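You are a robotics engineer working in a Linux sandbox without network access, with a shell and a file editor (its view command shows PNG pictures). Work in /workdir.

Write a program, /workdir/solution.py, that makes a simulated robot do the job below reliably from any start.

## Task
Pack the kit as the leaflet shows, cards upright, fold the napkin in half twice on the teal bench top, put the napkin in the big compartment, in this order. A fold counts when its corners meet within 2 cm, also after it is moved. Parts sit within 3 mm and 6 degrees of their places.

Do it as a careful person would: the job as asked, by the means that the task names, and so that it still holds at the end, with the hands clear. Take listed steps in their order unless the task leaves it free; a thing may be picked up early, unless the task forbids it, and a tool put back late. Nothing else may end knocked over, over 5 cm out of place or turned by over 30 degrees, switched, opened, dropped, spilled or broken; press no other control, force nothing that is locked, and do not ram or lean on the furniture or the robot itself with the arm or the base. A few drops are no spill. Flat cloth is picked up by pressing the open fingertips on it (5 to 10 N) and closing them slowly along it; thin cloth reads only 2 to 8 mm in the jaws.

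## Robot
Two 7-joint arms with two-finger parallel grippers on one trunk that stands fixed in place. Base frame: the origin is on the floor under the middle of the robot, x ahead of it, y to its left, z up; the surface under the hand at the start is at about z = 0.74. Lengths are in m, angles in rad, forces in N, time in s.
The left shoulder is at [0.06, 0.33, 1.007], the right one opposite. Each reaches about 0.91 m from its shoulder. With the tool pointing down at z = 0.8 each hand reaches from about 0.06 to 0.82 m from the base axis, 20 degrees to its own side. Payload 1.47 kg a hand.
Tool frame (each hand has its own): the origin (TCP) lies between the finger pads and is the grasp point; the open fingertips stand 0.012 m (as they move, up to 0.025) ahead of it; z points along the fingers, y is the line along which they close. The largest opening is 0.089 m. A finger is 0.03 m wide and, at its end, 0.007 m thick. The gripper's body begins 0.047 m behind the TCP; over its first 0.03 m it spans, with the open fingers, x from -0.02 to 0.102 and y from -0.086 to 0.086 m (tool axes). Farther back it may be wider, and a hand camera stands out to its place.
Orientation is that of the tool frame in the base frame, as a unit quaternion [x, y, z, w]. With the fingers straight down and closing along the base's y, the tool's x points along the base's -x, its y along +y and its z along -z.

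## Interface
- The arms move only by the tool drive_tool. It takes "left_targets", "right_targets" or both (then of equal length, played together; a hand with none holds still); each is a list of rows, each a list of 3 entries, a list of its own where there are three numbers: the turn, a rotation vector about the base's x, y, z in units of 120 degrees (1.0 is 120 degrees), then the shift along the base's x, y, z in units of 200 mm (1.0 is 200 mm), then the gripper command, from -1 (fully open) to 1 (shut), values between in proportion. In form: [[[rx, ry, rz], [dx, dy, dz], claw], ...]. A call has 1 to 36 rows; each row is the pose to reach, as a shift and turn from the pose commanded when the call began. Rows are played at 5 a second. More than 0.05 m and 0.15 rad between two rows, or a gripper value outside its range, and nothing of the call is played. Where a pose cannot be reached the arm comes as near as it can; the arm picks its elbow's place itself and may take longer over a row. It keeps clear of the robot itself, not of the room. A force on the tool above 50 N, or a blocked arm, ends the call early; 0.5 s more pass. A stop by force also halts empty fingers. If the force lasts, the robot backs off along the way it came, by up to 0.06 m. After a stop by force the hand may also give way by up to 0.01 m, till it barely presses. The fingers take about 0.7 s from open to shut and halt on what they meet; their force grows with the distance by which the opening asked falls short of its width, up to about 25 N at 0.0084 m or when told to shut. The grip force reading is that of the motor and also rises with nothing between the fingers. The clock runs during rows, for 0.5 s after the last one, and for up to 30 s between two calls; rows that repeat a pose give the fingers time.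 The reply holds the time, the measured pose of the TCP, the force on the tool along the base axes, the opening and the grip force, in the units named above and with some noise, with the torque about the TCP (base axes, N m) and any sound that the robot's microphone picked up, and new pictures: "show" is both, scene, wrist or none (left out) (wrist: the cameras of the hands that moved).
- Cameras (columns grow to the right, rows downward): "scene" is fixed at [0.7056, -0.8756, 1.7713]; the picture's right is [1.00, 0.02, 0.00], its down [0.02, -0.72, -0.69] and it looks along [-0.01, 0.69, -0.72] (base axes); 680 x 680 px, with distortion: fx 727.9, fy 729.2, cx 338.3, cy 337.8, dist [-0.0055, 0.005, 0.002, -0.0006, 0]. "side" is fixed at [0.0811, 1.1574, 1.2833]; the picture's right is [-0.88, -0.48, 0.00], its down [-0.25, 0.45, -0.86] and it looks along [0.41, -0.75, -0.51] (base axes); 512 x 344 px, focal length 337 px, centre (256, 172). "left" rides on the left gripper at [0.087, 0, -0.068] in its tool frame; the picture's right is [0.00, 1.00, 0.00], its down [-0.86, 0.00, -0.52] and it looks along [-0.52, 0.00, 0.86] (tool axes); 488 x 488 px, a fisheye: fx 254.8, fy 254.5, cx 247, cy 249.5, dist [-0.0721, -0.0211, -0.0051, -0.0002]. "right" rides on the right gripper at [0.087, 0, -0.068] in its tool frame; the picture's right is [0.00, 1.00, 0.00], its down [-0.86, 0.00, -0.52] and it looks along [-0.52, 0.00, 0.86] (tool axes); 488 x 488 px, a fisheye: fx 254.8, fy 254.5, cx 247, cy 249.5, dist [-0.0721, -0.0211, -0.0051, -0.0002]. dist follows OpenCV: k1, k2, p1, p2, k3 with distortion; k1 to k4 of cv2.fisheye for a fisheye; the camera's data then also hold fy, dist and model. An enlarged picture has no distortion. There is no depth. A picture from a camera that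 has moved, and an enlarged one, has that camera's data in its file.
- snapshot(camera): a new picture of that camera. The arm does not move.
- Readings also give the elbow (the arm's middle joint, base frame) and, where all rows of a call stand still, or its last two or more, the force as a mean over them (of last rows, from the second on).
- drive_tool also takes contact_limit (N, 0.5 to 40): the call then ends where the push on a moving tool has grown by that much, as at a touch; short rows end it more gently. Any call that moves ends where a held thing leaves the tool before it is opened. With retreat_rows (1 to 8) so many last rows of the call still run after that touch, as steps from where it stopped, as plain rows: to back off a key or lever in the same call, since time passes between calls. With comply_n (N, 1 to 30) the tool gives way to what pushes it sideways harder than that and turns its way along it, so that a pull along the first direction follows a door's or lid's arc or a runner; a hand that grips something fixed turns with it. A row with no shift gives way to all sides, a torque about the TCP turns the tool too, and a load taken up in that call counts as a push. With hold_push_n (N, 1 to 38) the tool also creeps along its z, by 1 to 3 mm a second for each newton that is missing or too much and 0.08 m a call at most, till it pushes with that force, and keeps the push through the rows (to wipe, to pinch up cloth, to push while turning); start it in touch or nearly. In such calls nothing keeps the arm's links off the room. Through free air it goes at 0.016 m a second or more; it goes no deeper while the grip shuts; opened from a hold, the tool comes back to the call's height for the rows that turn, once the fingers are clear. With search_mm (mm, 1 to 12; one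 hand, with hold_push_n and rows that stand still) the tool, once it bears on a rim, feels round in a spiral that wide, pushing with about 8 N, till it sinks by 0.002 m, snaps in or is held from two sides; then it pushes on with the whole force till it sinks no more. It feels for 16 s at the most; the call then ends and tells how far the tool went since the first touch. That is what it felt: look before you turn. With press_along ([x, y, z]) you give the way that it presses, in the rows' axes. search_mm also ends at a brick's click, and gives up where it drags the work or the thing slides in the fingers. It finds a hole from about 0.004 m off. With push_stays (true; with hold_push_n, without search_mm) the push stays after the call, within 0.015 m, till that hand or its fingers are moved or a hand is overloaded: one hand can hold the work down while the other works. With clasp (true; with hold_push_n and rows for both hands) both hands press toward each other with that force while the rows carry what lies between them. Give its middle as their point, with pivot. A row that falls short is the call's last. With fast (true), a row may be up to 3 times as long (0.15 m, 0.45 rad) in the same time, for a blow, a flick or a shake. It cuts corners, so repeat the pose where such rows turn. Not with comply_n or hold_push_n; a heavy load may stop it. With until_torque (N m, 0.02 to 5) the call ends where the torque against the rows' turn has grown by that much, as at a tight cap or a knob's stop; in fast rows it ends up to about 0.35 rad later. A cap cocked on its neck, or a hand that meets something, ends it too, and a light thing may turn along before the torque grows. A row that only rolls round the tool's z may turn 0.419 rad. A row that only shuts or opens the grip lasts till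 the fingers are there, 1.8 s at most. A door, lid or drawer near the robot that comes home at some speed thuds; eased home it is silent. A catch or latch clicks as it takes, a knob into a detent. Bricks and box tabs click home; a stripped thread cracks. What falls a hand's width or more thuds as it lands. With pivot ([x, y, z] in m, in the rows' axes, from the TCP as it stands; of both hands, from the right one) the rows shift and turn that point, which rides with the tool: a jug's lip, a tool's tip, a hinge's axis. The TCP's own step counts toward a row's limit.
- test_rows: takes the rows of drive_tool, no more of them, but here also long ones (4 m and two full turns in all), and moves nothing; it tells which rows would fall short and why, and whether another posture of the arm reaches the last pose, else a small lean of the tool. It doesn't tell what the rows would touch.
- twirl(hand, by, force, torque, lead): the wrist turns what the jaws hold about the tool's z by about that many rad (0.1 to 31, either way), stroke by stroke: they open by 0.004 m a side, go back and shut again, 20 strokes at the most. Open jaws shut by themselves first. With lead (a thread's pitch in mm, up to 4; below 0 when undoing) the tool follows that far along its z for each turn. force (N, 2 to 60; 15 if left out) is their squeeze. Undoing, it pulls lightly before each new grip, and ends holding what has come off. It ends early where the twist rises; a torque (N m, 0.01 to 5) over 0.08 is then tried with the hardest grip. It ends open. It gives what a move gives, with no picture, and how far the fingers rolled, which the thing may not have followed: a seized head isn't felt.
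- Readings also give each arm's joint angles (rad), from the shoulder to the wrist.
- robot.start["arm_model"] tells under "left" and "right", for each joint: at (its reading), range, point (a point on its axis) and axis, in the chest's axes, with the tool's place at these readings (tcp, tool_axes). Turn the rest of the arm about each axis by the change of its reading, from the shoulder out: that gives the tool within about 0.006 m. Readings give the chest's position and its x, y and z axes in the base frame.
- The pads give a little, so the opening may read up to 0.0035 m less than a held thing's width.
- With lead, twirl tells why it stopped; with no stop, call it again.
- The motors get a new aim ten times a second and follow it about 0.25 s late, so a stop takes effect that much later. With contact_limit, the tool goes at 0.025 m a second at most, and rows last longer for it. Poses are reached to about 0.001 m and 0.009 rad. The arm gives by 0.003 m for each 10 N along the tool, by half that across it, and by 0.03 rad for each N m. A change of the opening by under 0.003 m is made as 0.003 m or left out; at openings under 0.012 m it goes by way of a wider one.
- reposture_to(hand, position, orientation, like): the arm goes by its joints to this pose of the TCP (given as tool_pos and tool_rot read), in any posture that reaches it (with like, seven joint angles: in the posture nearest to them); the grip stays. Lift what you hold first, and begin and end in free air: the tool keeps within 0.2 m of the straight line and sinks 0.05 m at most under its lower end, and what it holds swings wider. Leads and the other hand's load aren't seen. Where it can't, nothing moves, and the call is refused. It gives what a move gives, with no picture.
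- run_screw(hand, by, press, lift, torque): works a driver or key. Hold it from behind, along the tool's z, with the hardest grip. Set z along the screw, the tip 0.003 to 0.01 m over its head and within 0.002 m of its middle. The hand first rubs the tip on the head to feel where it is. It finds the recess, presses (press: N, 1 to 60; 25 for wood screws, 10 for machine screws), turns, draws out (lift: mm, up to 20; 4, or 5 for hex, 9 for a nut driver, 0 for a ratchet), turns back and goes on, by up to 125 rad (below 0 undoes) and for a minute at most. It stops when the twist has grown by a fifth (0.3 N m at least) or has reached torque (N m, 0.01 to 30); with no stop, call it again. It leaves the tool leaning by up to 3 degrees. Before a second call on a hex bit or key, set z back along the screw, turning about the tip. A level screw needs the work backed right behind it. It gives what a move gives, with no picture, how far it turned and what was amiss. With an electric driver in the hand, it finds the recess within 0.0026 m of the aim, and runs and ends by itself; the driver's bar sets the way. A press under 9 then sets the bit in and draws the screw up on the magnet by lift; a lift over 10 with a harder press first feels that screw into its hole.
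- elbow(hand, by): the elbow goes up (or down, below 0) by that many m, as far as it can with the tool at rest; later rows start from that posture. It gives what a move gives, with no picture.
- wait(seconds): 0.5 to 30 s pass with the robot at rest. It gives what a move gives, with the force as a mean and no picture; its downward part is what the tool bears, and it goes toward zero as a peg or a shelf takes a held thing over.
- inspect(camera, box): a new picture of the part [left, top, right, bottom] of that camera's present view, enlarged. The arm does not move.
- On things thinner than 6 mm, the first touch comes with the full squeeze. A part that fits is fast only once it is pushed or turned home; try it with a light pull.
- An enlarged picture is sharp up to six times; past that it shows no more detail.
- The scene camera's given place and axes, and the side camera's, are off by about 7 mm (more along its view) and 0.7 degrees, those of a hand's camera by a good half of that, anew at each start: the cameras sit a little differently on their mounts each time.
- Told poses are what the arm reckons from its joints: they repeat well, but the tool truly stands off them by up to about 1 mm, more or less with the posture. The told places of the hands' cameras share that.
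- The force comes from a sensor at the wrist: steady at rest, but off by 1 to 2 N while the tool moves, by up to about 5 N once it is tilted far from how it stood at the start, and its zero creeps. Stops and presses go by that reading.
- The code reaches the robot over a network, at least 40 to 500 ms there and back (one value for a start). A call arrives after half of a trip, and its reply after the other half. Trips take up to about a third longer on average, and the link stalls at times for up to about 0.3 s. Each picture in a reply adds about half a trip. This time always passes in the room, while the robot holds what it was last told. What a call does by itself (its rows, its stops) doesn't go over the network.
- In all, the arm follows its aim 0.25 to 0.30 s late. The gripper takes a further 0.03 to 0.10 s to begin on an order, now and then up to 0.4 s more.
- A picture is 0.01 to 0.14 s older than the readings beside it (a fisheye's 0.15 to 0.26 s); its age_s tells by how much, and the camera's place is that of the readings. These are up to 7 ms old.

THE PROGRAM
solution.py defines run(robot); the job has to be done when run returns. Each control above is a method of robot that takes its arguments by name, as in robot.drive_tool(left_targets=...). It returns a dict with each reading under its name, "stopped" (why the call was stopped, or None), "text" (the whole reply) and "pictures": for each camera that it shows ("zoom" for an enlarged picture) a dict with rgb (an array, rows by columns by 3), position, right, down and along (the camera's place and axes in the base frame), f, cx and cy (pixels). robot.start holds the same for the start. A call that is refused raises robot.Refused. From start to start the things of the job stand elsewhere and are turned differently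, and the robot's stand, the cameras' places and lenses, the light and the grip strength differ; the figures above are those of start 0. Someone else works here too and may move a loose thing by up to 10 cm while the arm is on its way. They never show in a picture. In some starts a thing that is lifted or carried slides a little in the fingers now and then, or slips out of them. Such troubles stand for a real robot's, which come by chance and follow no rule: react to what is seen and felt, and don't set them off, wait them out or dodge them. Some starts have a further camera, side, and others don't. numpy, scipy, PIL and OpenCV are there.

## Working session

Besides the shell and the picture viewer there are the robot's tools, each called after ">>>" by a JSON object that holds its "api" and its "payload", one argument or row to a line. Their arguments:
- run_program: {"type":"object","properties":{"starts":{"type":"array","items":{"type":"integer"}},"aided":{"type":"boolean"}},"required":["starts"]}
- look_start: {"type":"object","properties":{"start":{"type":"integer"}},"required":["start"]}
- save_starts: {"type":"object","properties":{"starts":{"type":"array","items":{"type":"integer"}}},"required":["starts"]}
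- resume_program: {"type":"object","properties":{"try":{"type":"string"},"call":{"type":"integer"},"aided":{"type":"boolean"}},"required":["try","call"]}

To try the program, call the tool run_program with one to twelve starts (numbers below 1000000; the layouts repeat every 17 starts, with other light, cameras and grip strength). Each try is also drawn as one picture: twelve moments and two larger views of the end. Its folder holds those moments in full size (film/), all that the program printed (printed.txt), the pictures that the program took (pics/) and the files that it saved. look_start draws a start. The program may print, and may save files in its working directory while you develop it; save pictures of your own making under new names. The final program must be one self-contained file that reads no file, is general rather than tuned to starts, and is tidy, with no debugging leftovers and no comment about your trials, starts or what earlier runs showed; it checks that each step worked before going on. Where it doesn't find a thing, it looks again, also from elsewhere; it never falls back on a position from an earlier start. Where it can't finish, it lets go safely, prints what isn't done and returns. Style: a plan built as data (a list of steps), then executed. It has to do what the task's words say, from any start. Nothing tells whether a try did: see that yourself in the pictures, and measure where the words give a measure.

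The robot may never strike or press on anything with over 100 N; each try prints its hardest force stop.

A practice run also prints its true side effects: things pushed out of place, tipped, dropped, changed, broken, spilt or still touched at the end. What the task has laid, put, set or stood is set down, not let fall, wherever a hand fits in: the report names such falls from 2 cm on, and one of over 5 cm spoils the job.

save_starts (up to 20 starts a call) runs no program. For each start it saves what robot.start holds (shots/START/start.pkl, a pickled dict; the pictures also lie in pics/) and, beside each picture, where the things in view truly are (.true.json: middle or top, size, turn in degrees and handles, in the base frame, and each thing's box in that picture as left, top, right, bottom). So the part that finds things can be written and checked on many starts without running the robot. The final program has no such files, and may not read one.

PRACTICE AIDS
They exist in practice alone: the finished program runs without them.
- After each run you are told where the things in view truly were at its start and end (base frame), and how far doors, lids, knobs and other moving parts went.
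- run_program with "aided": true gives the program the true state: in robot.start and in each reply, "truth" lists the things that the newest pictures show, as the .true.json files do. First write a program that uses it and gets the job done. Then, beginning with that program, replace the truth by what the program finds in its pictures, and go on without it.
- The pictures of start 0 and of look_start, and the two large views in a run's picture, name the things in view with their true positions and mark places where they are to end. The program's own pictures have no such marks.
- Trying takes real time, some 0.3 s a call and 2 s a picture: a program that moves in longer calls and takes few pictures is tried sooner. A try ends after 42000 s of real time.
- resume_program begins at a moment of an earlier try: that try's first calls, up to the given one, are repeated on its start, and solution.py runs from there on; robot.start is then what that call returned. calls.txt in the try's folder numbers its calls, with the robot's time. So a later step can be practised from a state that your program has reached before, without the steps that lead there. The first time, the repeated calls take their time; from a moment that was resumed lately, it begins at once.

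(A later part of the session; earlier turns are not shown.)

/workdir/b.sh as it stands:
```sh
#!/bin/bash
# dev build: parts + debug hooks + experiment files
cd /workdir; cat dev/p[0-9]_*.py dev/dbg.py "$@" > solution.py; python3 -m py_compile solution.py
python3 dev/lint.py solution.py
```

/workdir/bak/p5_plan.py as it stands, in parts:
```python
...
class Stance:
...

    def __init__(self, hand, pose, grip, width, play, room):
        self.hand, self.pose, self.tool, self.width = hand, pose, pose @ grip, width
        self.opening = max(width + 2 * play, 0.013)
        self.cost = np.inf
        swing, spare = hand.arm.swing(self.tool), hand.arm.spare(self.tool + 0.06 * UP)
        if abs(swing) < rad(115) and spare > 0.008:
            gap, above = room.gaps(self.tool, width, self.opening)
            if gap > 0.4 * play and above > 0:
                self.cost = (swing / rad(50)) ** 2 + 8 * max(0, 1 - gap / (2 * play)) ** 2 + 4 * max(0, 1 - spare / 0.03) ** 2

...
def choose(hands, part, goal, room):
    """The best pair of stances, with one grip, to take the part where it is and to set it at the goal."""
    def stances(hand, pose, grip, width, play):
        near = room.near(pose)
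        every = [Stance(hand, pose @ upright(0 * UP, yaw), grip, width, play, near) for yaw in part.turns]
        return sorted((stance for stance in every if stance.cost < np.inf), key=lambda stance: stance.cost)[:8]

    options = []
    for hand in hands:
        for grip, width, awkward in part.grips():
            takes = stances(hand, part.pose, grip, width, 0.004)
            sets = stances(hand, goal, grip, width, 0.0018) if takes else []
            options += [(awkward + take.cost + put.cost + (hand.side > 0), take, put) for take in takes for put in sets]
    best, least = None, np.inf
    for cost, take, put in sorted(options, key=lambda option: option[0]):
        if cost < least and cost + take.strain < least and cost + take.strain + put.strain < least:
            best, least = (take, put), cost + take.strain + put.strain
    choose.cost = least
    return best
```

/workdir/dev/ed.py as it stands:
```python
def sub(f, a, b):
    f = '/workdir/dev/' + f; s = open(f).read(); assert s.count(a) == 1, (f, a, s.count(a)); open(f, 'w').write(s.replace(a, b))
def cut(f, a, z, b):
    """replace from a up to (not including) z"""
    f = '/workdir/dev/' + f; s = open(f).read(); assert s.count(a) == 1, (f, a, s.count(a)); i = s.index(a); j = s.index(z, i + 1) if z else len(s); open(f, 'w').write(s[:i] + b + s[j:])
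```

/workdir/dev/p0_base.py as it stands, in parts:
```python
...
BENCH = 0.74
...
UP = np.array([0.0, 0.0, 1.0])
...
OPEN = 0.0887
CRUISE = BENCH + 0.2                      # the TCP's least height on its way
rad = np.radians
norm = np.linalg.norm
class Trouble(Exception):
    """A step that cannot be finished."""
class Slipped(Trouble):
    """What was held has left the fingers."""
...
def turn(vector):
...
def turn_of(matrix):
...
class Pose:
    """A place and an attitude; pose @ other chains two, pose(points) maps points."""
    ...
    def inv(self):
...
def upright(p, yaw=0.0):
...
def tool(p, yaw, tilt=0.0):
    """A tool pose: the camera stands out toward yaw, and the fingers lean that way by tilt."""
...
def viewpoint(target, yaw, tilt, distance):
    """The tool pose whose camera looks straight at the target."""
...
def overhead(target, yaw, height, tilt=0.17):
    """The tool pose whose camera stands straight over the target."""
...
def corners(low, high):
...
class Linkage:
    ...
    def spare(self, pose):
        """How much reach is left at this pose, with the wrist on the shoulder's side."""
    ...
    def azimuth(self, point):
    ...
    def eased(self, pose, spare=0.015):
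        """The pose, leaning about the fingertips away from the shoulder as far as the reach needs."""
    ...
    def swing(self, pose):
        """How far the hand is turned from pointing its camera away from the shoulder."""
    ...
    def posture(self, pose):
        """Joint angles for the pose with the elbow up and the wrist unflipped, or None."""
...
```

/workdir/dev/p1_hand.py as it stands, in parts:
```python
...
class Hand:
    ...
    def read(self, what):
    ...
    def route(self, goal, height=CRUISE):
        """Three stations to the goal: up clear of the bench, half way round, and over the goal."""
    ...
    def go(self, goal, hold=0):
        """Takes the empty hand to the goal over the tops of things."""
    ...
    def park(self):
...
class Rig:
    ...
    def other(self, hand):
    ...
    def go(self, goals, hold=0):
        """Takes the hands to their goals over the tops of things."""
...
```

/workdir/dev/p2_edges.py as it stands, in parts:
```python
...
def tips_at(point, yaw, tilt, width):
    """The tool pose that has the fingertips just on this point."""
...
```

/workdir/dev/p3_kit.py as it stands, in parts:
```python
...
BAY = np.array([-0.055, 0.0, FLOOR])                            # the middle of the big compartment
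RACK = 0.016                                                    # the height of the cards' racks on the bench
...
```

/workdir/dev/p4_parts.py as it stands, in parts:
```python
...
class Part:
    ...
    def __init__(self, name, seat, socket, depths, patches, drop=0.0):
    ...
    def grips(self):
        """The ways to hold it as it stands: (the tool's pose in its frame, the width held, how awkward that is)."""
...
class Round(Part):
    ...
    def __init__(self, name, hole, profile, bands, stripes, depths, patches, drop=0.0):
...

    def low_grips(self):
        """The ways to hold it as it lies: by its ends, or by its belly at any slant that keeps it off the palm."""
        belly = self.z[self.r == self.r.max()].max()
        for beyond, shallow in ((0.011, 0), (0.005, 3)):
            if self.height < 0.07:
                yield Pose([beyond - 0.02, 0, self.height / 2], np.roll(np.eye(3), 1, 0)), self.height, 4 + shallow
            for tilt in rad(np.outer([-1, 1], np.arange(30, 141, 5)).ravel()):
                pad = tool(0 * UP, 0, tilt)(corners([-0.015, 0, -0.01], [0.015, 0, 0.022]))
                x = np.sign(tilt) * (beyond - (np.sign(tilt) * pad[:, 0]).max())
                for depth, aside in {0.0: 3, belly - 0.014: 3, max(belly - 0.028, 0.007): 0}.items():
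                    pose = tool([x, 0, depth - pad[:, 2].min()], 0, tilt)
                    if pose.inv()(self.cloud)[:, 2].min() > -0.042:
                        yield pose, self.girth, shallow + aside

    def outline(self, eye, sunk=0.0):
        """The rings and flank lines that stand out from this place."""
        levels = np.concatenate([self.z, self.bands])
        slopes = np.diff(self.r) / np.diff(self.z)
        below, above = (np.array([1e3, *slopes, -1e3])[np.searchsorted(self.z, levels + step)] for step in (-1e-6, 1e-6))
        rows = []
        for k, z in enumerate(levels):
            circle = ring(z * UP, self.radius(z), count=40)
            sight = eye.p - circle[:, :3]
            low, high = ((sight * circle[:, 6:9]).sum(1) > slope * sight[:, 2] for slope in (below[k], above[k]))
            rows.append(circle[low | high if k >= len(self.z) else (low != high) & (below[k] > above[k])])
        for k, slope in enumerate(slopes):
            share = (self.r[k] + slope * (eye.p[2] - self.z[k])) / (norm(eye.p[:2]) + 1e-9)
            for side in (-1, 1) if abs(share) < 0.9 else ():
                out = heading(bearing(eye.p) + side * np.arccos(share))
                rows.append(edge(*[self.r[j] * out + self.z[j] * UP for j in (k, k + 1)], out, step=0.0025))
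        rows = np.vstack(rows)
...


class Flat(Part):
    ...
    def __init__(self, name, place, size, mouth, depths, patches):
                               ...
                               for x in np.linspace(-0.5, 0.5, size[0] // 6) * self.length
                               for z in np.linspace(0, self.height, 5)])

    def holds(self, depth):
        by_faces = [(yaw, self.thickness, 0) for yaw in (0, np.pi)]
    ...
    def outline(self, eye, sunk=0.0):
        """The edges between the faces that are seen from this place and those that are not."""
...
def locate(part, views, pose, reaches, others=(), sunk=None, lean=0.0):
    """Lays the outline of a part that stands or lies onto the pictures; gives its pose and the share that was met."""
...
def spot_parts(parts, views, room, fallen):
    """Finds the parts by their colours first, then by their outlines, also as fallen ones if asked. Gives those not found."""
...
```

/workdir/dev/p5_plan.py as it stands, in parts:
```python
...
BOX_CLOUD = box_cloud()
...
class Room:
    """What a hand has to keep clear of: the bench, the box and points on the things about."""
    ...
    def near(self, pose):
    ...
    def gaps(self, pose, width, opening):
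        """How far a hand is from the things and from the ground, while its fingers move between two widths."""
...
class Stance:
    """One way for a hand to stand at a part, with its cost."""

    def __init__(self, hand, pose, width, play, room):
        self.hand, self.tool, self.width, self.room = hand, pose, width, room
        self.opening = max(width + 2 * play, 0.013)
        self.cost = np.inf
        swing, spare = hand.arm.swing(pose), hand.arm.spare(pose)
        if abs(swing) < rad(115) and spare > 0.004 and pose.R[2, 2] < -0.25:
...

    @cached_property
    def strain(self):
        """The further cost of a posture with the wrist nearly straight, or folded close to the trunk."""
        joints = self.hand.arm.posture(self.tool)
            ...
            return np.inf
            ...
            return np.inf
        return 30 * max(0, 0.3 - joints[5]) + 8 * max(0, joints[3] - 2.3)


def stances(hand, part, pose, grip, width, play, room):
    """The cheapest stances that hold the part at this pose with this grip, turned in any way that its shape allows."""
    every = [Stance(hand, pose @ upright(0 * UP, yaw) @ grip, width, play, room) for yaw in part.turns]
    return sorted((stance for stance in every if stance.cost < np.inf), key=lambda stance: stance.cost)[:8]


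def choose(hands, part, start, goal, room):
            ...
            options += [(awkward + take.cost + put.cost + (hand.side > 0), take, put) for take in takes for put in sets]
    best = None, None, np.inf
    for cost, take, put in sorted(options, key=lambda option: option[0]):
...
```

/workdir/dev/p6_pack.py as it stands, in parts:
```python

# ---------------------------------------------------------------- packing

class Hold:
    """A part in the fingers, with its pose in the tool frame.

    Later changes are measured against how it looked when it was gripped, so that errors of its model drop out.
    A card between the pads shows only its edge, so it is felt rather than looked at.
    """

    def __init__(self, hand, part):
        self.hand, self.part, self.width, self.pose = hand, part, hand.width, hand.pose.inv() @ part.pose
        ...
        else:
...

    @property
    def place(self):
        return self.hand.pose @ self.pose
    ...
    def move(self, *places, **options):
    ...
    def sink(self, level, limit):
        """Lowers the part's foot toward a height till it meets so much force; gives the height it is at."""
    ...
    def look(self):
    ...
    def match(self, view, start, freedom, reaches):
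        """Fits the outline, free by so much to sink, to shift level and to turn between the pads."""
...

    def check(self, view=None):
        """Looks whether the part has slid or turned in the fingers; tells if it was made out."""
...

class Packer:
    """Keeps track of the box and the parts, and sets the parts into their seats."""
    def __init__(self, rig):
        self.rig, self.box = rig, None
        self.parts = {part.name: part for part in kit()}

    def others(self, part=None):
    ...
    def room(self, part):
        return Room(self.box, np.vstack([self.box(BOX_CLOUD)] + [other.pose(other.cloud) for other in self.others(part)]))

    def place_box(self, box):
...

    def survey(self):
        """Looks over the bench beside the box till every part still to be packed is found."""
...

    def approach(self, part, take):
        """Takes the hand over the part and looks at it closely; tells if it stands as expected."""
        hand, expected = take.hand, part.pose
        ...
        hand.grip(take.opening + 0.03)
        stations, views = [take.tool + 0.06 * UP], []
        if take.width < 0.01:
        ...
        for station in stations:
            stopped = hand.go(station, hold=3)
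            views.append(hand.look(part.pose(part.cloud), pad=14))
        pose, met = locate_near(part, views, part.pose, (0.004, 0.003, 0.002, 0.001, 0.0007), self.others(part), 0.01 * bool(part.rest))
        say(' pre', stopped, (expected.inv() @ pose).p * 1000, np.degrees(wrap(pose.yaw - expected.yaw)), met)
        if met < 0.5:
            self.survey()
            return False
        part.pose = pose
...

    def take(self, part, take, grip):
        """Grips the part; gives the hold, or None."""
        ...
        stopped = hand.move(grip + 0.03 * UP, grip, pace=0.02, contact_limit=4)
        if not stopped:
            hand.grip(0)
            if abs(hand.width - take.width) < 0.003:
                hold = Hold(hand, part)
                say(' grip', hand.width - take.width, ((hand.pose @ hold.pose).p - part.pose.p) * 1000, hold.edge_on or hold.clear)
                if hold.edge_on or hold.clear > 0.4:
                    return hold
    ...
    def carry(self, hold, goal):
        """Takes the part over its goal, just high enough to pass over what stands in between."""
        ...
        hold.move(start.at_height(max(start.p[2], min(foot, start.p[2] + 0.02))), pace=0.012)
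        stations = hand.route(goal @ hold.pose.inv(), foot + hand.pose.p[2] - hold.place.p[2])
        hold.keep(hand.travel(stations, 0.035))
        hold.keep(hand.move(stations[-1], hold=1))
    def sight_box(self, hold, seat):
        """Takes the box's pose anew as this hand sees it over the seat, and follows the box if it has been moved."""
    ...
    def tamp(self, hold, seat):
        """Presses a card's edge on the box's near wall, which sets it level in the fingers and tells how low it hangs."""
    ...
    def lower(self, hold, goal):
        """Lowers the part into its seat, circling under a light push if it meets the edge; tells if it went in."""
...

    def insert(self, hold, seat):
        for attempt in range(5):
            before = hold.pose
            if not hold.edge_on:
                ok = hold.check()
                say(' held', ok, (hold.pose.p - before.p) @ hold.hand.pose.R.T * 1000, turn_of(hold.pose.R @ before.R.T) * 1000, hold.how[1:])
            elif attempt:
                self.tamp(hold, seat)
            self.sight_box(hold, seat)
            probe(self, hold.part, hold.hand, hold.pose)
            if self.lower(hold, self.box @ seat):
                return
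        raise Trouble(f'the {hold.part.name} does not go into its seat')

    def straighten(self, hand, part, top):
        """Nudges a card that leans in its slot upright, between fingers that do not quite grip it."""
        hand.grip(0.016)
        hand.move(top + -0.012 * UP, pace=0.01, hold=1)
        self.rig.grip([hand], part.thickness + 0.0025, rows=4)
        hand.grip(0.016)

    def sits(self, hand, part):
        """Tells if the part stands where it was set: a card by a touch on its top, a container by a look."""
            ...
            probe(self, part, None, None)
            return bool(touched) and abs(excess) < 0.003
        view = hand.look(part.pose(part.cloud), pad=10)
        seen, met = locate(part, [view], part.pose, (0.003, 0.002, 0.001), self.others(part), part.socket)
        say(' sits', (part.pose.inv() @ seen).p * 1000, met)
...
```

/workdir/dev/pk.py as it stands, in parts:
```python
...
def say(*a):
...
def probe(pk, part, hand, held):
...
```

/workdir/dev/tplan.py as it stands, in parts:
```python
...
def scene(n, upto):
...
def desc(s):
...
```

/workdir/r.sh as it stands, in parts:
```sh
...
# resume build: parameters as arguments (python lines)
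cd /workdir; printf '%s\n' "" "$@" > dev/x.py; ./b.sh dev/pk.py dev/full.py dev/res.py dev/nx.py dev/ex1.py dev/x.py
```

```bash
cd /workdir && python3 - <<'EOF'
import sys; sys.path.insert(0, 'dev')
from ed import *
sub('p5_plan.py', '''    def __init__(self, hand, pose, width, play, room):
        self.hand, self.tool, self.width, self.room = hand, pose, width, room
''', '''    def __init__(self, hand, pose, grip, width, play, room):
        self.hand, self.pose, self.tool, self.width, self.room = hand, pose, pose @ grip, width, room
''')
cut('p5_plan.py', '        swing, spare = hand.arm.swing(pose)', '    @cached_property', '''        swing, spare = hand.arm.swing(self.tool), hand.arm.spare(self.tool)
        if abs(swing) < rad(115) and spare > 0.005 and self.tool.R[2, 2] < -0.25 and self.opening < OPEN:
            gap, above = room.gaps(self.tool, width, self.opening)
            play = min(play, 0.004)
            if gap > 0.4 * play and above > 0:
                self.cost = ((swing / rad(50)) ** 2 + 10 * self.tool.R[2, 1] ** 2
                             + 8 * max(0, 1 - gap / (2 * play)) ** 2 + 4 * max(0, 1 - spare / 0.03) ** 2)

''')
cut('p5_plan.py', '    every = [Stance(hand', '    best = None, None', '''    every = [Stance(hand, pose @ upright(0 * UP, yaw), grip, width, play, room) for yaw in part.turns]
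    return sorted((stance for stance in every if stance.cost < np.inf), key=lambda stance: stance.cost)[:8]


def choose(hands, part, start, goal, room, skew=0.0):
    """The best pair of stances, with one grip, to take the part at the start and to set it at the goal; and their cost.

    A lying part may be taken askew, from a wider opening: the closing fingers turn it about its middle.
    """
    middle = start(part.height / 2 * UP)
    start = upright(middle, skew) @ (start + -middle)
    options, here, there = [], room.near(start), room.near(goal)
    for hand in hands:
        for grip, width, awkward in part.grips() if start.stands else part.low_grips(not skew):
            takes = stances(hand, part, start, grip, width, 0.004 + 0.03 * abs(skew), here)
            sets = stances(hand, part, goal, grip, width, 0.0018, there) if takes else []
            options += [(awkward + take.cost + put.cost + (hand.side > 0), take, put) for take in takes for put in sets]
''')
cut('p4_parts.py', '    def low_grips(self):', '    def outline(self', '''    def low_grips(self, anywhere):
        """The ways to hold it as it lies: by its belly at any slant that keeps it off the palm, or also at or by its ends."""
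        belly = self.z[self.r == self.r.max()].max()
        depths = [(max(belly - 0.028, 0.007), 0)] + [(0.0, 3), (belly - 0.014, 3)] * anywhere
        for beyond, shallow in ((0.011, 0), (0.005, 3)):
            if anywhere:
                yield Pose([beyond - 0.02, 0, self.height / 2], np.roll(np.eye(3), 1, 0)), self.height, 4 + shallow
            for tilt in rad(np.outer([-1, 1], np.arange(30, 141, 5)).ravel()):
                pad = tool(0 * UP, 0, tilt)(corners([-0.015, 0, -0.01], [0.015, 0, 0.022]))
                x = np.sign(tilt) * (beyond - (np.sign(tilt) * pad[:, 0]).max())
                for depth, aside in depths:
                    pose = tool([x, 0, depth - pad[:, 2].min()], 0, tilt)
                    if pose.inv()(self.cloud)[:, 2].min() > -0.042:
                        yield pose, self.girth, shallow + aside

''')
EOF
cat > /tmp/a.py <<'EOF'
import sys; sys.path.insert(0,'dev')
from tplan import *
for n, k, xy in ((4, 7, (0.876, -0.207)), (15, 5, (0.854, -0.145))):
    rig, pk = scene(n, k); part = list(pk.parts.values())[k]; room = pk.room(part)
    start = upright([*xy, BENCH], 0) @ part.fallen
    for g,w,a in part.low_grips(True):
        if w>0.06 and a>5:
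            for t in part.turns:
                T=start@upright(0*UP,t)@g
                if T.R[2,2]<-.7 and rig.right.arm.spare(T)>0: print(np.degrees([T.yaw,np.arcsin(T.R[2,0])]), np.array([*room.gaps(T,w,w+.008),rig.right.arm.spare(T)])*1000)
    for yaw in range(0, 180, 30):
        start = upright([*xy, BENCH], rad(yaw)) @ part.fallen; t0 = time.time()
        for skew in (0,20,-20,38,-38):
            a, b, c = choose(rig.hands, part, start, pk.box @ upright(BAY, rad(yaw)) @ part.fallen, room, rad(skew))
            if a: break
        print(f'{n} cap{(yaw + 90) % 360} skew {skew} LAY {c:.0f} {desc(a)} {time.time() - t0:.0f}s')
EOF
python3 /tmp/a.py
```

```text
[180. -40.] [  0.   -26.83  40.79]
[180. -30.] [ 0.   -4.91 16.25]
4 cap90 skew -38 LAY inf - 7s
4 cap120 skew -38 LAY inf - 7s
4 cap150 skew -38 LAY inf - 6s
4 cap180 skew 0 LAY 17 r w30 sw-14 t29 r-10 j[4, 37, 3, 34, 6] 2s
4 cap210 skew 0 LAY 6 r w30 sw15 t34 r-10 j[18, 45, 14, 37, -39] 3s
4 cap240 skew -38 LAY inf - 6s
[180. -40.] [  0.   -26.83  48.63]
[180. -30.] [ 0.   -4.91 24.35]
15 cap90 skew -38 LAY inf - 6s
15 cap120 skew -38 LAY inf - 7s
15 cap150 skew 38 LAY 6 r w30 sw-10 t25 r-10 j[6, 50, 5, 36, 1] 5s
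15 cap180 skew 0 LAY 9 r w30 sw-17 t20 r-10 j[4, 50, 3, 41, 11] 3s
15 cap210 skew 0 LAY 6 r w30 sw2 t37 r-20 j[28, 56, 18, 28, -40] 3s
15 cap240 skew -38 LAY 6 r w30 sw5 t25 r-10 j[10, 39, 8, 45, -18] 6s
```

```bash
cd /workdir && python3 - <<'EOF'
import sys; sys.path.insert(0, 'dev')
from ed import *
sub('p4_parts.py', '''            if anywhere:
                yield Pose([beyond - 0.02, 0, self.height / 2], np.roll(np.eye(3), 1, 0)), self.height, 4 + shallow
''', '''            for yaw in [0, np.pi] * anywhere:
                pose = Pose([beyond - 0.022, 0, self.height / 2], np.roll(np.eye(3), 1, 0))
                yield pose @ upright(0 * UP, yaw), self.height, 4 + shallow
''')
EOF
python3 /tmp/a.py; cat > /tmp/b.py <<'EOF'
import sys; sys.path.insert(0,'dev')
from tplan import *
rig, pk = scene(4, 7); part = list(pk.parts.values())[7]; room = pk.room(part); h=rig.right
for sw in (-30,-20,-10,0,10,20,30):
    o=f'{sw}: '
    for t in (26,28,30,33,36,40):
        T=tips_at(np.array([.876,-.207,BENCH+.006]),0.15+rad(sw),rad(t),.03); o+=' %d/%d'%(room.gaps(T,.03,.07)[0]*1000,h.arm.spare(T)*1000)
    print(o)
EOF
python3 /tmp/b.py
```

```text
[180. -40.] [  0.   -25.3   42.29]
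[180. -30.] [ 0.   -3.18 17.4 ]
[ 0. 40.] [ 0.    3.86 42.29]
[ 0. 30.] [ 0.   5.8 17.4]
4 cap90 skew -38 LAY inf - 6s
4 cap120 skew -38 LAY inf - 6s
4 cap150 skew -38 LAY inf - 6s
4 cap180 skew 0 LAY 17 r w30 sw-14 t29 r-10 j[4, 37, 3, 34, 6] 2s
4 cap210 skew 0 LAY 6 r w30 sw15 t34 r-10 j[18, 45, 14, 37, -39] 2s
4 cap240 skew -38 LAY inf - 6s
[180. -40.] [  0.  -25.3  50.1]
[180. -30.] [ 0.   -3.18 25.48]
[ 0. 40.] [ 0.    3.86 50.1 ]
[ 0. 30.] [ 0.    5.8  25.48]
15 cap90 skew -38 LAY inf - 7s
15 cap120 skew -38 LAY inf - 7s
15 cap150 skew 38 LAY 6 r w30 sw-10 t25 r-10 j[6, 50, 5, 36, 1] 5s
15 cap180 skew 0 LAY 9 r w30 sw-17 t20 r-10 j[4, 50, 3, 41, 11] 2s
15 cap210 skew 0 LAY 6 r w30 sw2 t37 r-20 j[28, 56, 18, 28, -40] 3s
15 cap240 skew -38 LAY 6 r w30 sw5 t25 r-10 j[10, 39, 8, 45, -18] 6s
-30:  0/-5 0/0 0/5 0/13 0/20 0/29
-20:  0/2 0/8 0/14 0/23 0/31 0/40
-10:  0/7 0/14 0/20 0/29 0/37 0/46
0:  0/9 0/16 0/22 0/31 0/39 0/48
10:  0/7 0/14 0/20 0/29 0/37 0/46
20:  0/2 0/8 0/14 0/23 0/31 0/40
30:  0/-5 0/0 0/5 0/13 0/20 0/29
```

```bash
cd /workdir && python3 - <<'EOF'
import sys; sys.path.insert(0, 'dev')
from ed import *
f = 'p6_pack.py'
sub('p5_plan.py', 'return 30 * max(0, 0.3 - joints[5]) + 8 * max(0, joints[3] - 2.3)', 'return 30 * max(0, 0.3 - joints[5]) + 20 * max(0, abs(joints[4]) - 1.3) + 8 * max(0, joints[3] - 2.3)')
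sub('p5_plan.py', 'with the wrist nearly straight, or folded close to the trunk.', 'with the wrist nearly straight, twisted, or folded close to the trunk.')
cut(f, '    def __init__(self, hand, part):', '    @property\n    def place', '''    def __init__(self, hand, part, place):
        self.hand, self.part, self.width, self.pose = hand, part, hand.width, hand.pose.inv() @ place
        self.edge_on, self.clear = self.width < 0.01, 1.0
        if self.edge_on:
            square = turn(np.cross(self.pose.R[:, 1], [0, np.sign(self.pose.R[1, 1]), 0]))
            self.pose = Pose(self.pose.p * [1, 0, 1], square @ self.pose.R)
        elif place.stands:
            view = self.look()
            self.pose = view.tcp.inv() @ locate(part, [view], place, (0.002, 0.001, 0.0007), lean=0.01 * bool(part.rest))[0]
            self.seen, self.clear = self.match(view, self.pose, (0.001, 0.0005, 0.003), (0.001, 0.0007))

''')
cut(f, '    def check(self, view=None):', 'class Packer:', '''    def check(self):
        """Looks whether the part has slid or turned in the fingers; tells if it was made out."""
        view = self.look()
        down = -view.tcp.R[2]
        tries = [self.match(view, self.seen + drop * down, (0.01, 0.0001, 0.001), (0.002, 0.001, 0.0007))
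                 for drop in (0, 0.004, 0.008, 0.013, 0.018)]
        seen, met = max(tries, key=lambda found: found[1])
        sunk = met  # dev
        if met < self.clear - 0.12:
            starts = [Pose(drop * down, turn([0, pitch, 0])) @ self.seen
                      for drop in (0, 0.006, 0.012, 0.018) for pitch in (0, -0.08, 0.08, -0.16, 0.16)]
            tries = [self.match(view, start, (0.01, 0.01, 0.2), (0.004, 0.002, 0.001, 0.0007)) for start in starts]
            turned = max(tries, key=lambda found: found[1])
            seen, met = turned if turned[1] > met + 0.14 else (seen, met)
        say(' held', (seen.p - self.seen.p) @ view.tcp.R.T * 1000, turn_of(seen.R @ self.seen.R.T) * 1000, self.clear, sunk, met)
        made_out = met > min(0.6, 0.75 * self.clear)
        if made_out:
            self.pose, self.seen = seen @ self.seen.inv() @ self.pose, seen
        return made_out


''')
sub(f, '''        self.rig, self.box = rig, None
''', '''        self.rig, self.box, self.racks = rig, None, []
''')
sub(f, '''        return Room(self.box, np.vstack([self.box(BOX_CLOUD)] + [other.pose(other.cloud) for other in self.others(part)]))
''', '''        clouds = [other.pose(other.cloud) for other in self.others(part)]
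        return Room(self.box, np.vstack([self.box(BOX_CLOUD), *self.racks, *clouds]))
''')
cut(f, '    def survey(self):', '    def approach(', '''    def survey(self, anew=False):
        """Looks over the bench till every part still to be packed is found; anew, from all places and for fallen ones too."""
        hand, views = self.rig.right, []
        parts = [part for part in self.parts.values() if not part.packed]
        self.rig.left.park()
        for spots in [sum(SURVEYS, ())] if anew else SURVEYS:
            for x, y, yaw, tilt in spots:
                hand.go(hand.arm.eased(overhead([x, self.box.p[1] + y, BENCH], rad(yaw), 0.33, rad(tilt))))
                hand.grip(OPEN)
                views.append(hand.look())
            missing = spot_parts(parts, views, self.room(None), anew)
            say('survey', [part.name for part in missing], [part.name for part in parts if part.pose and not part.pose.stands])
            if not missing:
                self.racks = self.racks or [part.pose(part.rack) for part in parts if part.rest]
                return
        raise Trouble('not found: ' + ', '.join(part.name for part in missing))

''')
sub(f, "stopped = hand.go(station, hold=3)", "dev_stopped = hand.go(station, hold=3)")
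sub(f, "say(' pre', stopped,", "say(' pre', dev_stopped,")
sub(f, "stations, views = [take.tool + 0.06 * UP], []", "stations, views = [hand.arm.eased(take.tool + 0.06 * UP, 0.005)], []")
sub(f, "tells if it stands as expected", "tells if it is where it was expected")
sub(f, '''            self.survey()
''', '''            self.survey(anew=True)
''')
cut(f, '    def take(self', '        if not stopped:\n            hand.grip(0)', '''    def take(self, part, take, place):
        """Grips the part, which has been found at this place; gives the hold, or None."""
        hand, grip = take.hand, place @ take.pose.inv() @ take.tool
        hand.grip(take.opening)
        stopped = hand.move(grip + 0.03 * UP, grip, pace=0.02, contact_limit=4)
''')
sub(f, "        if not stopped:\n            hand.grip(0)", "        if not stopped or hand.pose.gap(grip)[0] < 0.002:\n            hand.grip(0)")
sub(f, 'hold = Hold(hand, part)', 'hold = Hold(hand, part, place)')
sub(f, ".p - part.pose.p) * 1000, hold.edge_on or hold.clear)", ".p - place.p) * 1000, hold.clear)")
sub(f, "if hold.edge_on or hold.clear > 0.4:", "if hold.clear > 0.4:")
sub(f, '''        stations = hand.route(goal @ hold.pose.inv(), foot + hand.pose.p[2] - hold.place.p[2])
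''', '''        stations = hand.route(goal @ hold.pose.inv(), foot + hand.pose.p[2] - hold.place.p[2] if start.stands else CRUISE)
''')
cut(f, '    def insert(self', '    def straighten(', '''    def insert(self, hold, seat):
        """Tries to set the part into its seat; tells if it went in. A container that is held uncertainly is not tried."""
        self.carry(hold, self.box @ seat)
        for attempt in range(5 if hold.part.rest else 2):
            if hold.edge_on and attempt:
                self.tamp(hold, seat)
            if not (hold.edge_on or hold.check() or hold.part.rest):
                break
            self.sight_box(hold, seat)
            probe(self, hold.part, hold.hand, hold.pose)
            if self.lower(hold, self.box @ seat):
                return True
        if hold.part.rest:
            raise Trouble(f'the {hold.part.name} does not go into its seat')
        return False

    def set_down(self, hold, place):
        self.carry(hold, place)
        hold.move(place + 0.03 * UP, pace=0.025)
        hold.sink(place.p[2] - 0.008, 3)

''')
sub(f, 'return bool(touched) and abs(excess) < 0.003', 'return bool(touched) and abs(excess - 0.001) < 0.004')
cut(f, '        view = hand.look(part.pose(part.cloud), pad=10)\n        seen, met', None, '''        for swing in (-0.6, 0.6, None):
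            view = hand.look(part.pose(part.cloud), pad=10)
            seen, met = locate(part, [view], part.pose, (0.003, 0.002, 0.001), self.others(part), part.socket)
            say(' sits', (part.pose.inv() @ seen).p * 1000, met)
            if met > 0.4 and seen.gap(part.pose)[0] < 0.004:
                return True
            if swing:
                yaw = hand.arm.azimuth(part.pose.p) + swing
                hand.go(hand.arm.eased(viewpoint(part.pose(part.height * UP), yaw, rad(20), 0.22)), hold=3)
        return False

    def plan(self, part):
        """The part's next goal in the box's frame, with the stances to take it and to set it there.

        A container that cannot go straight to its seat is stood in the big compartment; if it lies
        awkwardly for that, it is first laid across the compartment.
        """
        detour = 100 if norm((self.box.inv() @ part.pose)(part.height / 2 * UP) - BAY) < 0.06 else 10
        if part.pose.stands:
            ways = [(0, part.seat + part.drop * UP, 0)] + [(2 * detour, Pose(BAY), 0)] * (not part.rest)
        else:
            goals = [(0, Pose(BAY))] + [(detour, upright(BAY, yaw) @ part.fallen) for yaw in (0, np.pi)]
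            ways = [(extra + 15 * abs(skew), goal, skew) for skew in rad([0, 20, -20, 38, -38]) for extra, goal in goals]
        best, least = None, np.inf
        for extra, goal, skew in ways:
            if extra < least:
                take, put, cost = choose(self.rig.hands, part, self.box @ goal, self.room(part), skew)
                if cost + extra < least:
                    best, least = (goal, take, put), cost + extra
        if not best:
            raise Trouble(f'no hand can take the {part.name} to its seat')
        say(part.name, least, describe(best[1]), '|', describe(best[2]), best[0].p[0])
        return best

    def advance(self, part):
        """Takes the part to its next goal, or back to where it was if it does not go into its seat."""
        goal, take, put = self.plan(part)
        hand, expected = take.hand, part.pose
        if not self.approach(part, take):
            return
        place = part.pose @ expected.inv() @ take.pose
        hold = self.take(part, take, place)
        if not hold:
            return
        if goal.gap(part.seat)[0] > 0.02:
            self.set_down(hold, put.pose)
            part.pose = self.box @ goal
        elif self.insert(hold, self.box.inv() @ put.pose):
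            part.pose, part.packed = self.box @ part.seat, True
        else:
            self.set_down(hold, place)
        hand.grip(put.opening if part.packed else take.width + 0.008)
        hand.move(hand.arm.eased(hand.pose + 0.06 * UP, 0.003), pace=0.02, hold=1)
        if part.packed and not self.sits(hand, part):
            part.packed = False
            raise Slipped(f'the {part.name} has not stayed in its seat')

    def pack(self, name):
        part = self.parts[name]
        for _ in range(10):
            try:
                self.advance(part)
            except Slipped as slipped:
                print(f'Looking again: {slipped}.')
                self.survey(anew=True)
            if part.packed:
                return
        raise Trouble(f'the {name} cannot be packed')
''')
sub(f, '''# ---------------------------------------------------------------- packing
''', '''# ---------------------------------------------------------------- packing

# Where the camera stands to look over the parts: x, y from the box, yaw and tilt in degrees.
SURVEYS = (((0.36, -0.27, 0, 10), (0.52, -0.36, 0, 17), (0.64, -0.2, 0, 23), (0.79, -0.3, 0, 31)),
           ((0.72, -0.42, -20, 25), (0.84, -0.1, 20, 35), (0.55, 0.0, 20, 15), (0.33, -0.42, -30, 8)))

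''')
sub('p5_plan.py', 'def choose(hands, part, start, goal, room, skew=0.0):', 'def choose(hands, part, goal, room, skew):')
sub('p5_plan.py', 'take the part at the start and', 'take the part where it is and')
sub('p5_plan.py', '''    middle = start(part.height / 2 * UP)
    start = upright(middle, skew) @ (start + -middle)''', '''    middle = part.pose(part.height / 2 * UP)
    start = upright(middle, skew) @ (part.pose + -middle)''')
sub('p4_parts.py', '''                               for z in np.linspace(0, self.height, 5)])
''', '''                               for z in np.linspace(0, self.height, 5)])
        self.rack = self.cloud[::5] * [1 + 0.014 / self.length, 0.032 / self.thickness, 0] + (RACK - self.rest) * UP
''')
EOF
cat >> dev/pk.py <<'EOF'
def describe(s):
    j = s.hand.arm.posture(s.tool); R = s.tool.R
    return f'{s.hand.name[0]} w{s.width*1000:.0f}+{(s.opening-s.width)*1000:.0f} sw{np.degrees(s.hand.arm.swing(s.tool)):.0f} t{np.degrees(np.arcsin(R[2,0])):.0f} r{np.degrees(np.arcsin(R[2,1])):.0f} j' + ','.join(map(str, np.degrees(j[3:]).round().astype(int)))
EOF
cat > /tmp/a.py <<'EOF'
import sys; sys.path.insert(0,'dev')
from tplan import *
import lib
exec(open('dev/pk.py').read()[open('dev/pk.py').read().index('def describe'):], lib.__dict__)
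out=[]
lib.say=lambda *a: out.append(a)
for n in range(int(sys.argv[1]),17,2):
    o=f'{n}: '
    for k in range(11):
        rig, pk = scene(n, k); part = list(pk.parts.values())[k]
        try:
            g,a,b=pk.plan(part); o+=f"{part.name[:3]} {a.hand.name[0]}{np.degrees(np.arcsin(a.tool.R[2,0])):.0f}/{out[-1][1]:.0f}{'*' if g.gap(part.seat)[0]>.02 else ''} "
        except Trouble: o+=part.name[:3]+' NONE '
    print(o)
EOF
time (python3 /tmp/a.py 0 > /tmp/o0 & python3 /tmp/a.py 1 > /tmp/o1; wait); cat /tmp/o0 /tmp/o1
```

```text
0: div r20/3 gar r10/21* sal l30/1 vin r35/1 tam l30/4 dil r35/1 mus r25/1 chi r20/0 pep l25/1 gif r25/1 pri r45/13 
2: div r15/2 gar l15/3 sal l20/1 vin r40/1 tam r20/0 dil l15/1 mus r15/0 chi r15/0 pep r10/0 gif r15/2 pri r10/3 
4: div r10/3 gar l35/4 sal r20/0 vin r20/0 tam r10/1 dil r15/0 mus l30/2 chi r45/5 pep r0/5 gif r25/3 pri r15/8 
6: div r0/4 gar r20/1 sal l20/1 vin r10/1 tam l25/4 dil l20/1 mus r10/0 chi r25/1 pep r15/0 gif r25/3 pri r20/7 
8: div r5/3 gar r30/2 sal r30/0 vin l40/2 tam r15/3 dil r15/0 mus r20/0 chi r5/1 pep r15/0 gif r15/2 pri r0/3 
10: div r15/2 gar l25/2 sal r50/12 vin l25/1 tam r15/0 dil l20/1 mus r25/0 chi r15/0 pep r5/1 gif r25/2 pri r5/4 
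12: div r10/2 gar r35/3 sal l25/1 vin l35/2 tam r20/0 dil r20/0 mus r40/5 chi l20/1 pep l30/2 gif r25/2 pri r25/7 
14: div r10/2 gar r20/2 sal r15/0 vin r20/0 tam r5/5 dil r15/0 mus l25/2 chi r20/0 pep l25/1 gif r25/2 pri r25/7 
16: div r5/3 gar r20/2 sal l40/3 vin r20/0 tam r20/0 dil l30/1 mus r5/1 chi r25/0 pep r0/2 gif r15/3 pri r0/4 
1: div r15/2 gar l25/2 sal l30/2 vin r20/0 tam r20/0 dil r20/0 mus l15/2 chi r15/0 pep l25/1 gif r25/1 pri r5/3 
3: div r5/2 gar r15/2 sal r0/2 vin r20/0 tam r40/2 dil r15/1 mus r20/0 chi r15/0 pep l25/1 gif r25/4 pri r5/6 
5: div r10/2 gar r15/2 sal r20/0 vin r5/1 tam r5/1 dil l20/1 mus l25/1 chi r35/2 pep r20/0 gif r25/3 pri r15/6 
7: div r15/2 gar l20/2 sal r20/0 vin r20/0 tam r25/0 dil l20/1 mus r15/0 chi r15/0 pep l25/1 gif r25/1 pri r5/3 
9: div r10/2 gar r30/2 sal r20/1 vin r20/0 tam r20/0 dil r15/0 mus l25/1 chi r20/0 pep r5/1 gif r25/2 pri r25/6 
11: div r10/3 gar r20/2 sal r5/1 vin r0/4 tam r0/6 dil r20/0 mus r15/0 chi r30/1 pep r10/0 gif r15/5 pri r25/21 
13: div r10/2 gar l20/2 sal l20/1 vin r20/0 tam r20/0 dil r25/0 mus r25/1 chi r5/4 pep r15/0 gif r15/3 pri r5/6 
15: div r10/2 gar l30/3 sal r15/0 vin r15/1 tam r5/8 dil r45/4 mus l20/2 chi l20/1 pep r15/0 gif r15/2 pri r0/3 
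real	2m28.242s
user	4m31.704s
sys	0m3.292s
```

```bash
cd /workdir && cat > /tmp/b.py <<'EOF'
import sys; sys.path.insert(0,'dev')
from tplan import *
import lib
exec(open('dev/pk.py').read()[open('dev/pk.py').read().index('def describe'):], lib.__dict__)
lib.say=lambda *a: print(n,*a[:5])
for n,k in ((0,10),(4,10),(11,10),(6,10),(10,2),(0,4),(15,4)):
    rig, pk = scene(n, k); pk.plan(list(pk.parts.values())[k])
EOF
python3 /tmp/b.py; grep -h "price ticket [lr]" runs/089*/said.txt runs/054*/said.txt runs/066*/said.txt
```

```text
0 price ticket 12.996628336776482 r w48+8 sw-0 t45 r0 j46,0,15,0 | r w48+4 sw-38 t45 r0 j130,-96,26,134
4 price ticket 7.5356679412096135 r w48+8 sw23 t15 r0 j49,3,53,-26 | r w48+4 sw-16 t15 r0 j152,-18,12,32
11 price ticket 20.544133412328613 r w48+8 sw26 t25 r0 j44,7,46,-34 | r w48+4 sw-13 t25 r0 j169,-8,-7,26
6 price ticket 7.08504502302644 r w48+8 sw-9 t20 r0 j53,-2,44,12 | r w48+4 sw-29 t20 r0 j153,-45,12,70
10 salt pot 11.736804800251011 r w40+8 sw3 t50 r0 j37,2,11,-9 | r w40+4 sw-48 t50 r0 j83,-22,23,88
0 tamper 4.189815805519894 l w22+8 sw-39 t30 r0 j128,41,17,-81 | l w22+4 sw-34 t30 r0 j43,11,47,-46
15 tamper 7.705708634259641 r w22+8 sw-4 t5 r0 j173,0,34,5 | r w22+4 sw25 t5 r0 j48,1,67,-26
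 64 price ticket right 5.00 5.51 True
 66 price ticket right 35.00 4.31 True
 64 price ticket right 0.00 2.98 True
 64 price ticket right 0.00 3.80 True
 64 price ticket right 5.00 2.95 True
 64 price ticket right 15.00 2.68 True
 64 price ticket right 5.00 6.09 True
 66 price ticket right 45.00 4.84 True
 64 price ticket right 15.00 8.09 True
 64 price ticket right 15.00 5.99 True
 70 price ticket right 5.00 2.84 True
 64 price ticket right 5.00 3.66 True
```

```bash
cd /workdir && cat dev/nap_only.py; printf 'SHOTS = ()\nSKIP = ("find the napkin", "fold", "tighten", "put")\n' > dev/pack_only.py; ./b.sh dev/pk.py dev/full.py dev/pack_only.py
```

```text
SKIP = ('pack', 'find the parts')
SHOTS = ('gathered', 'pinched', 'leg', 'spread', 'drawn')
```

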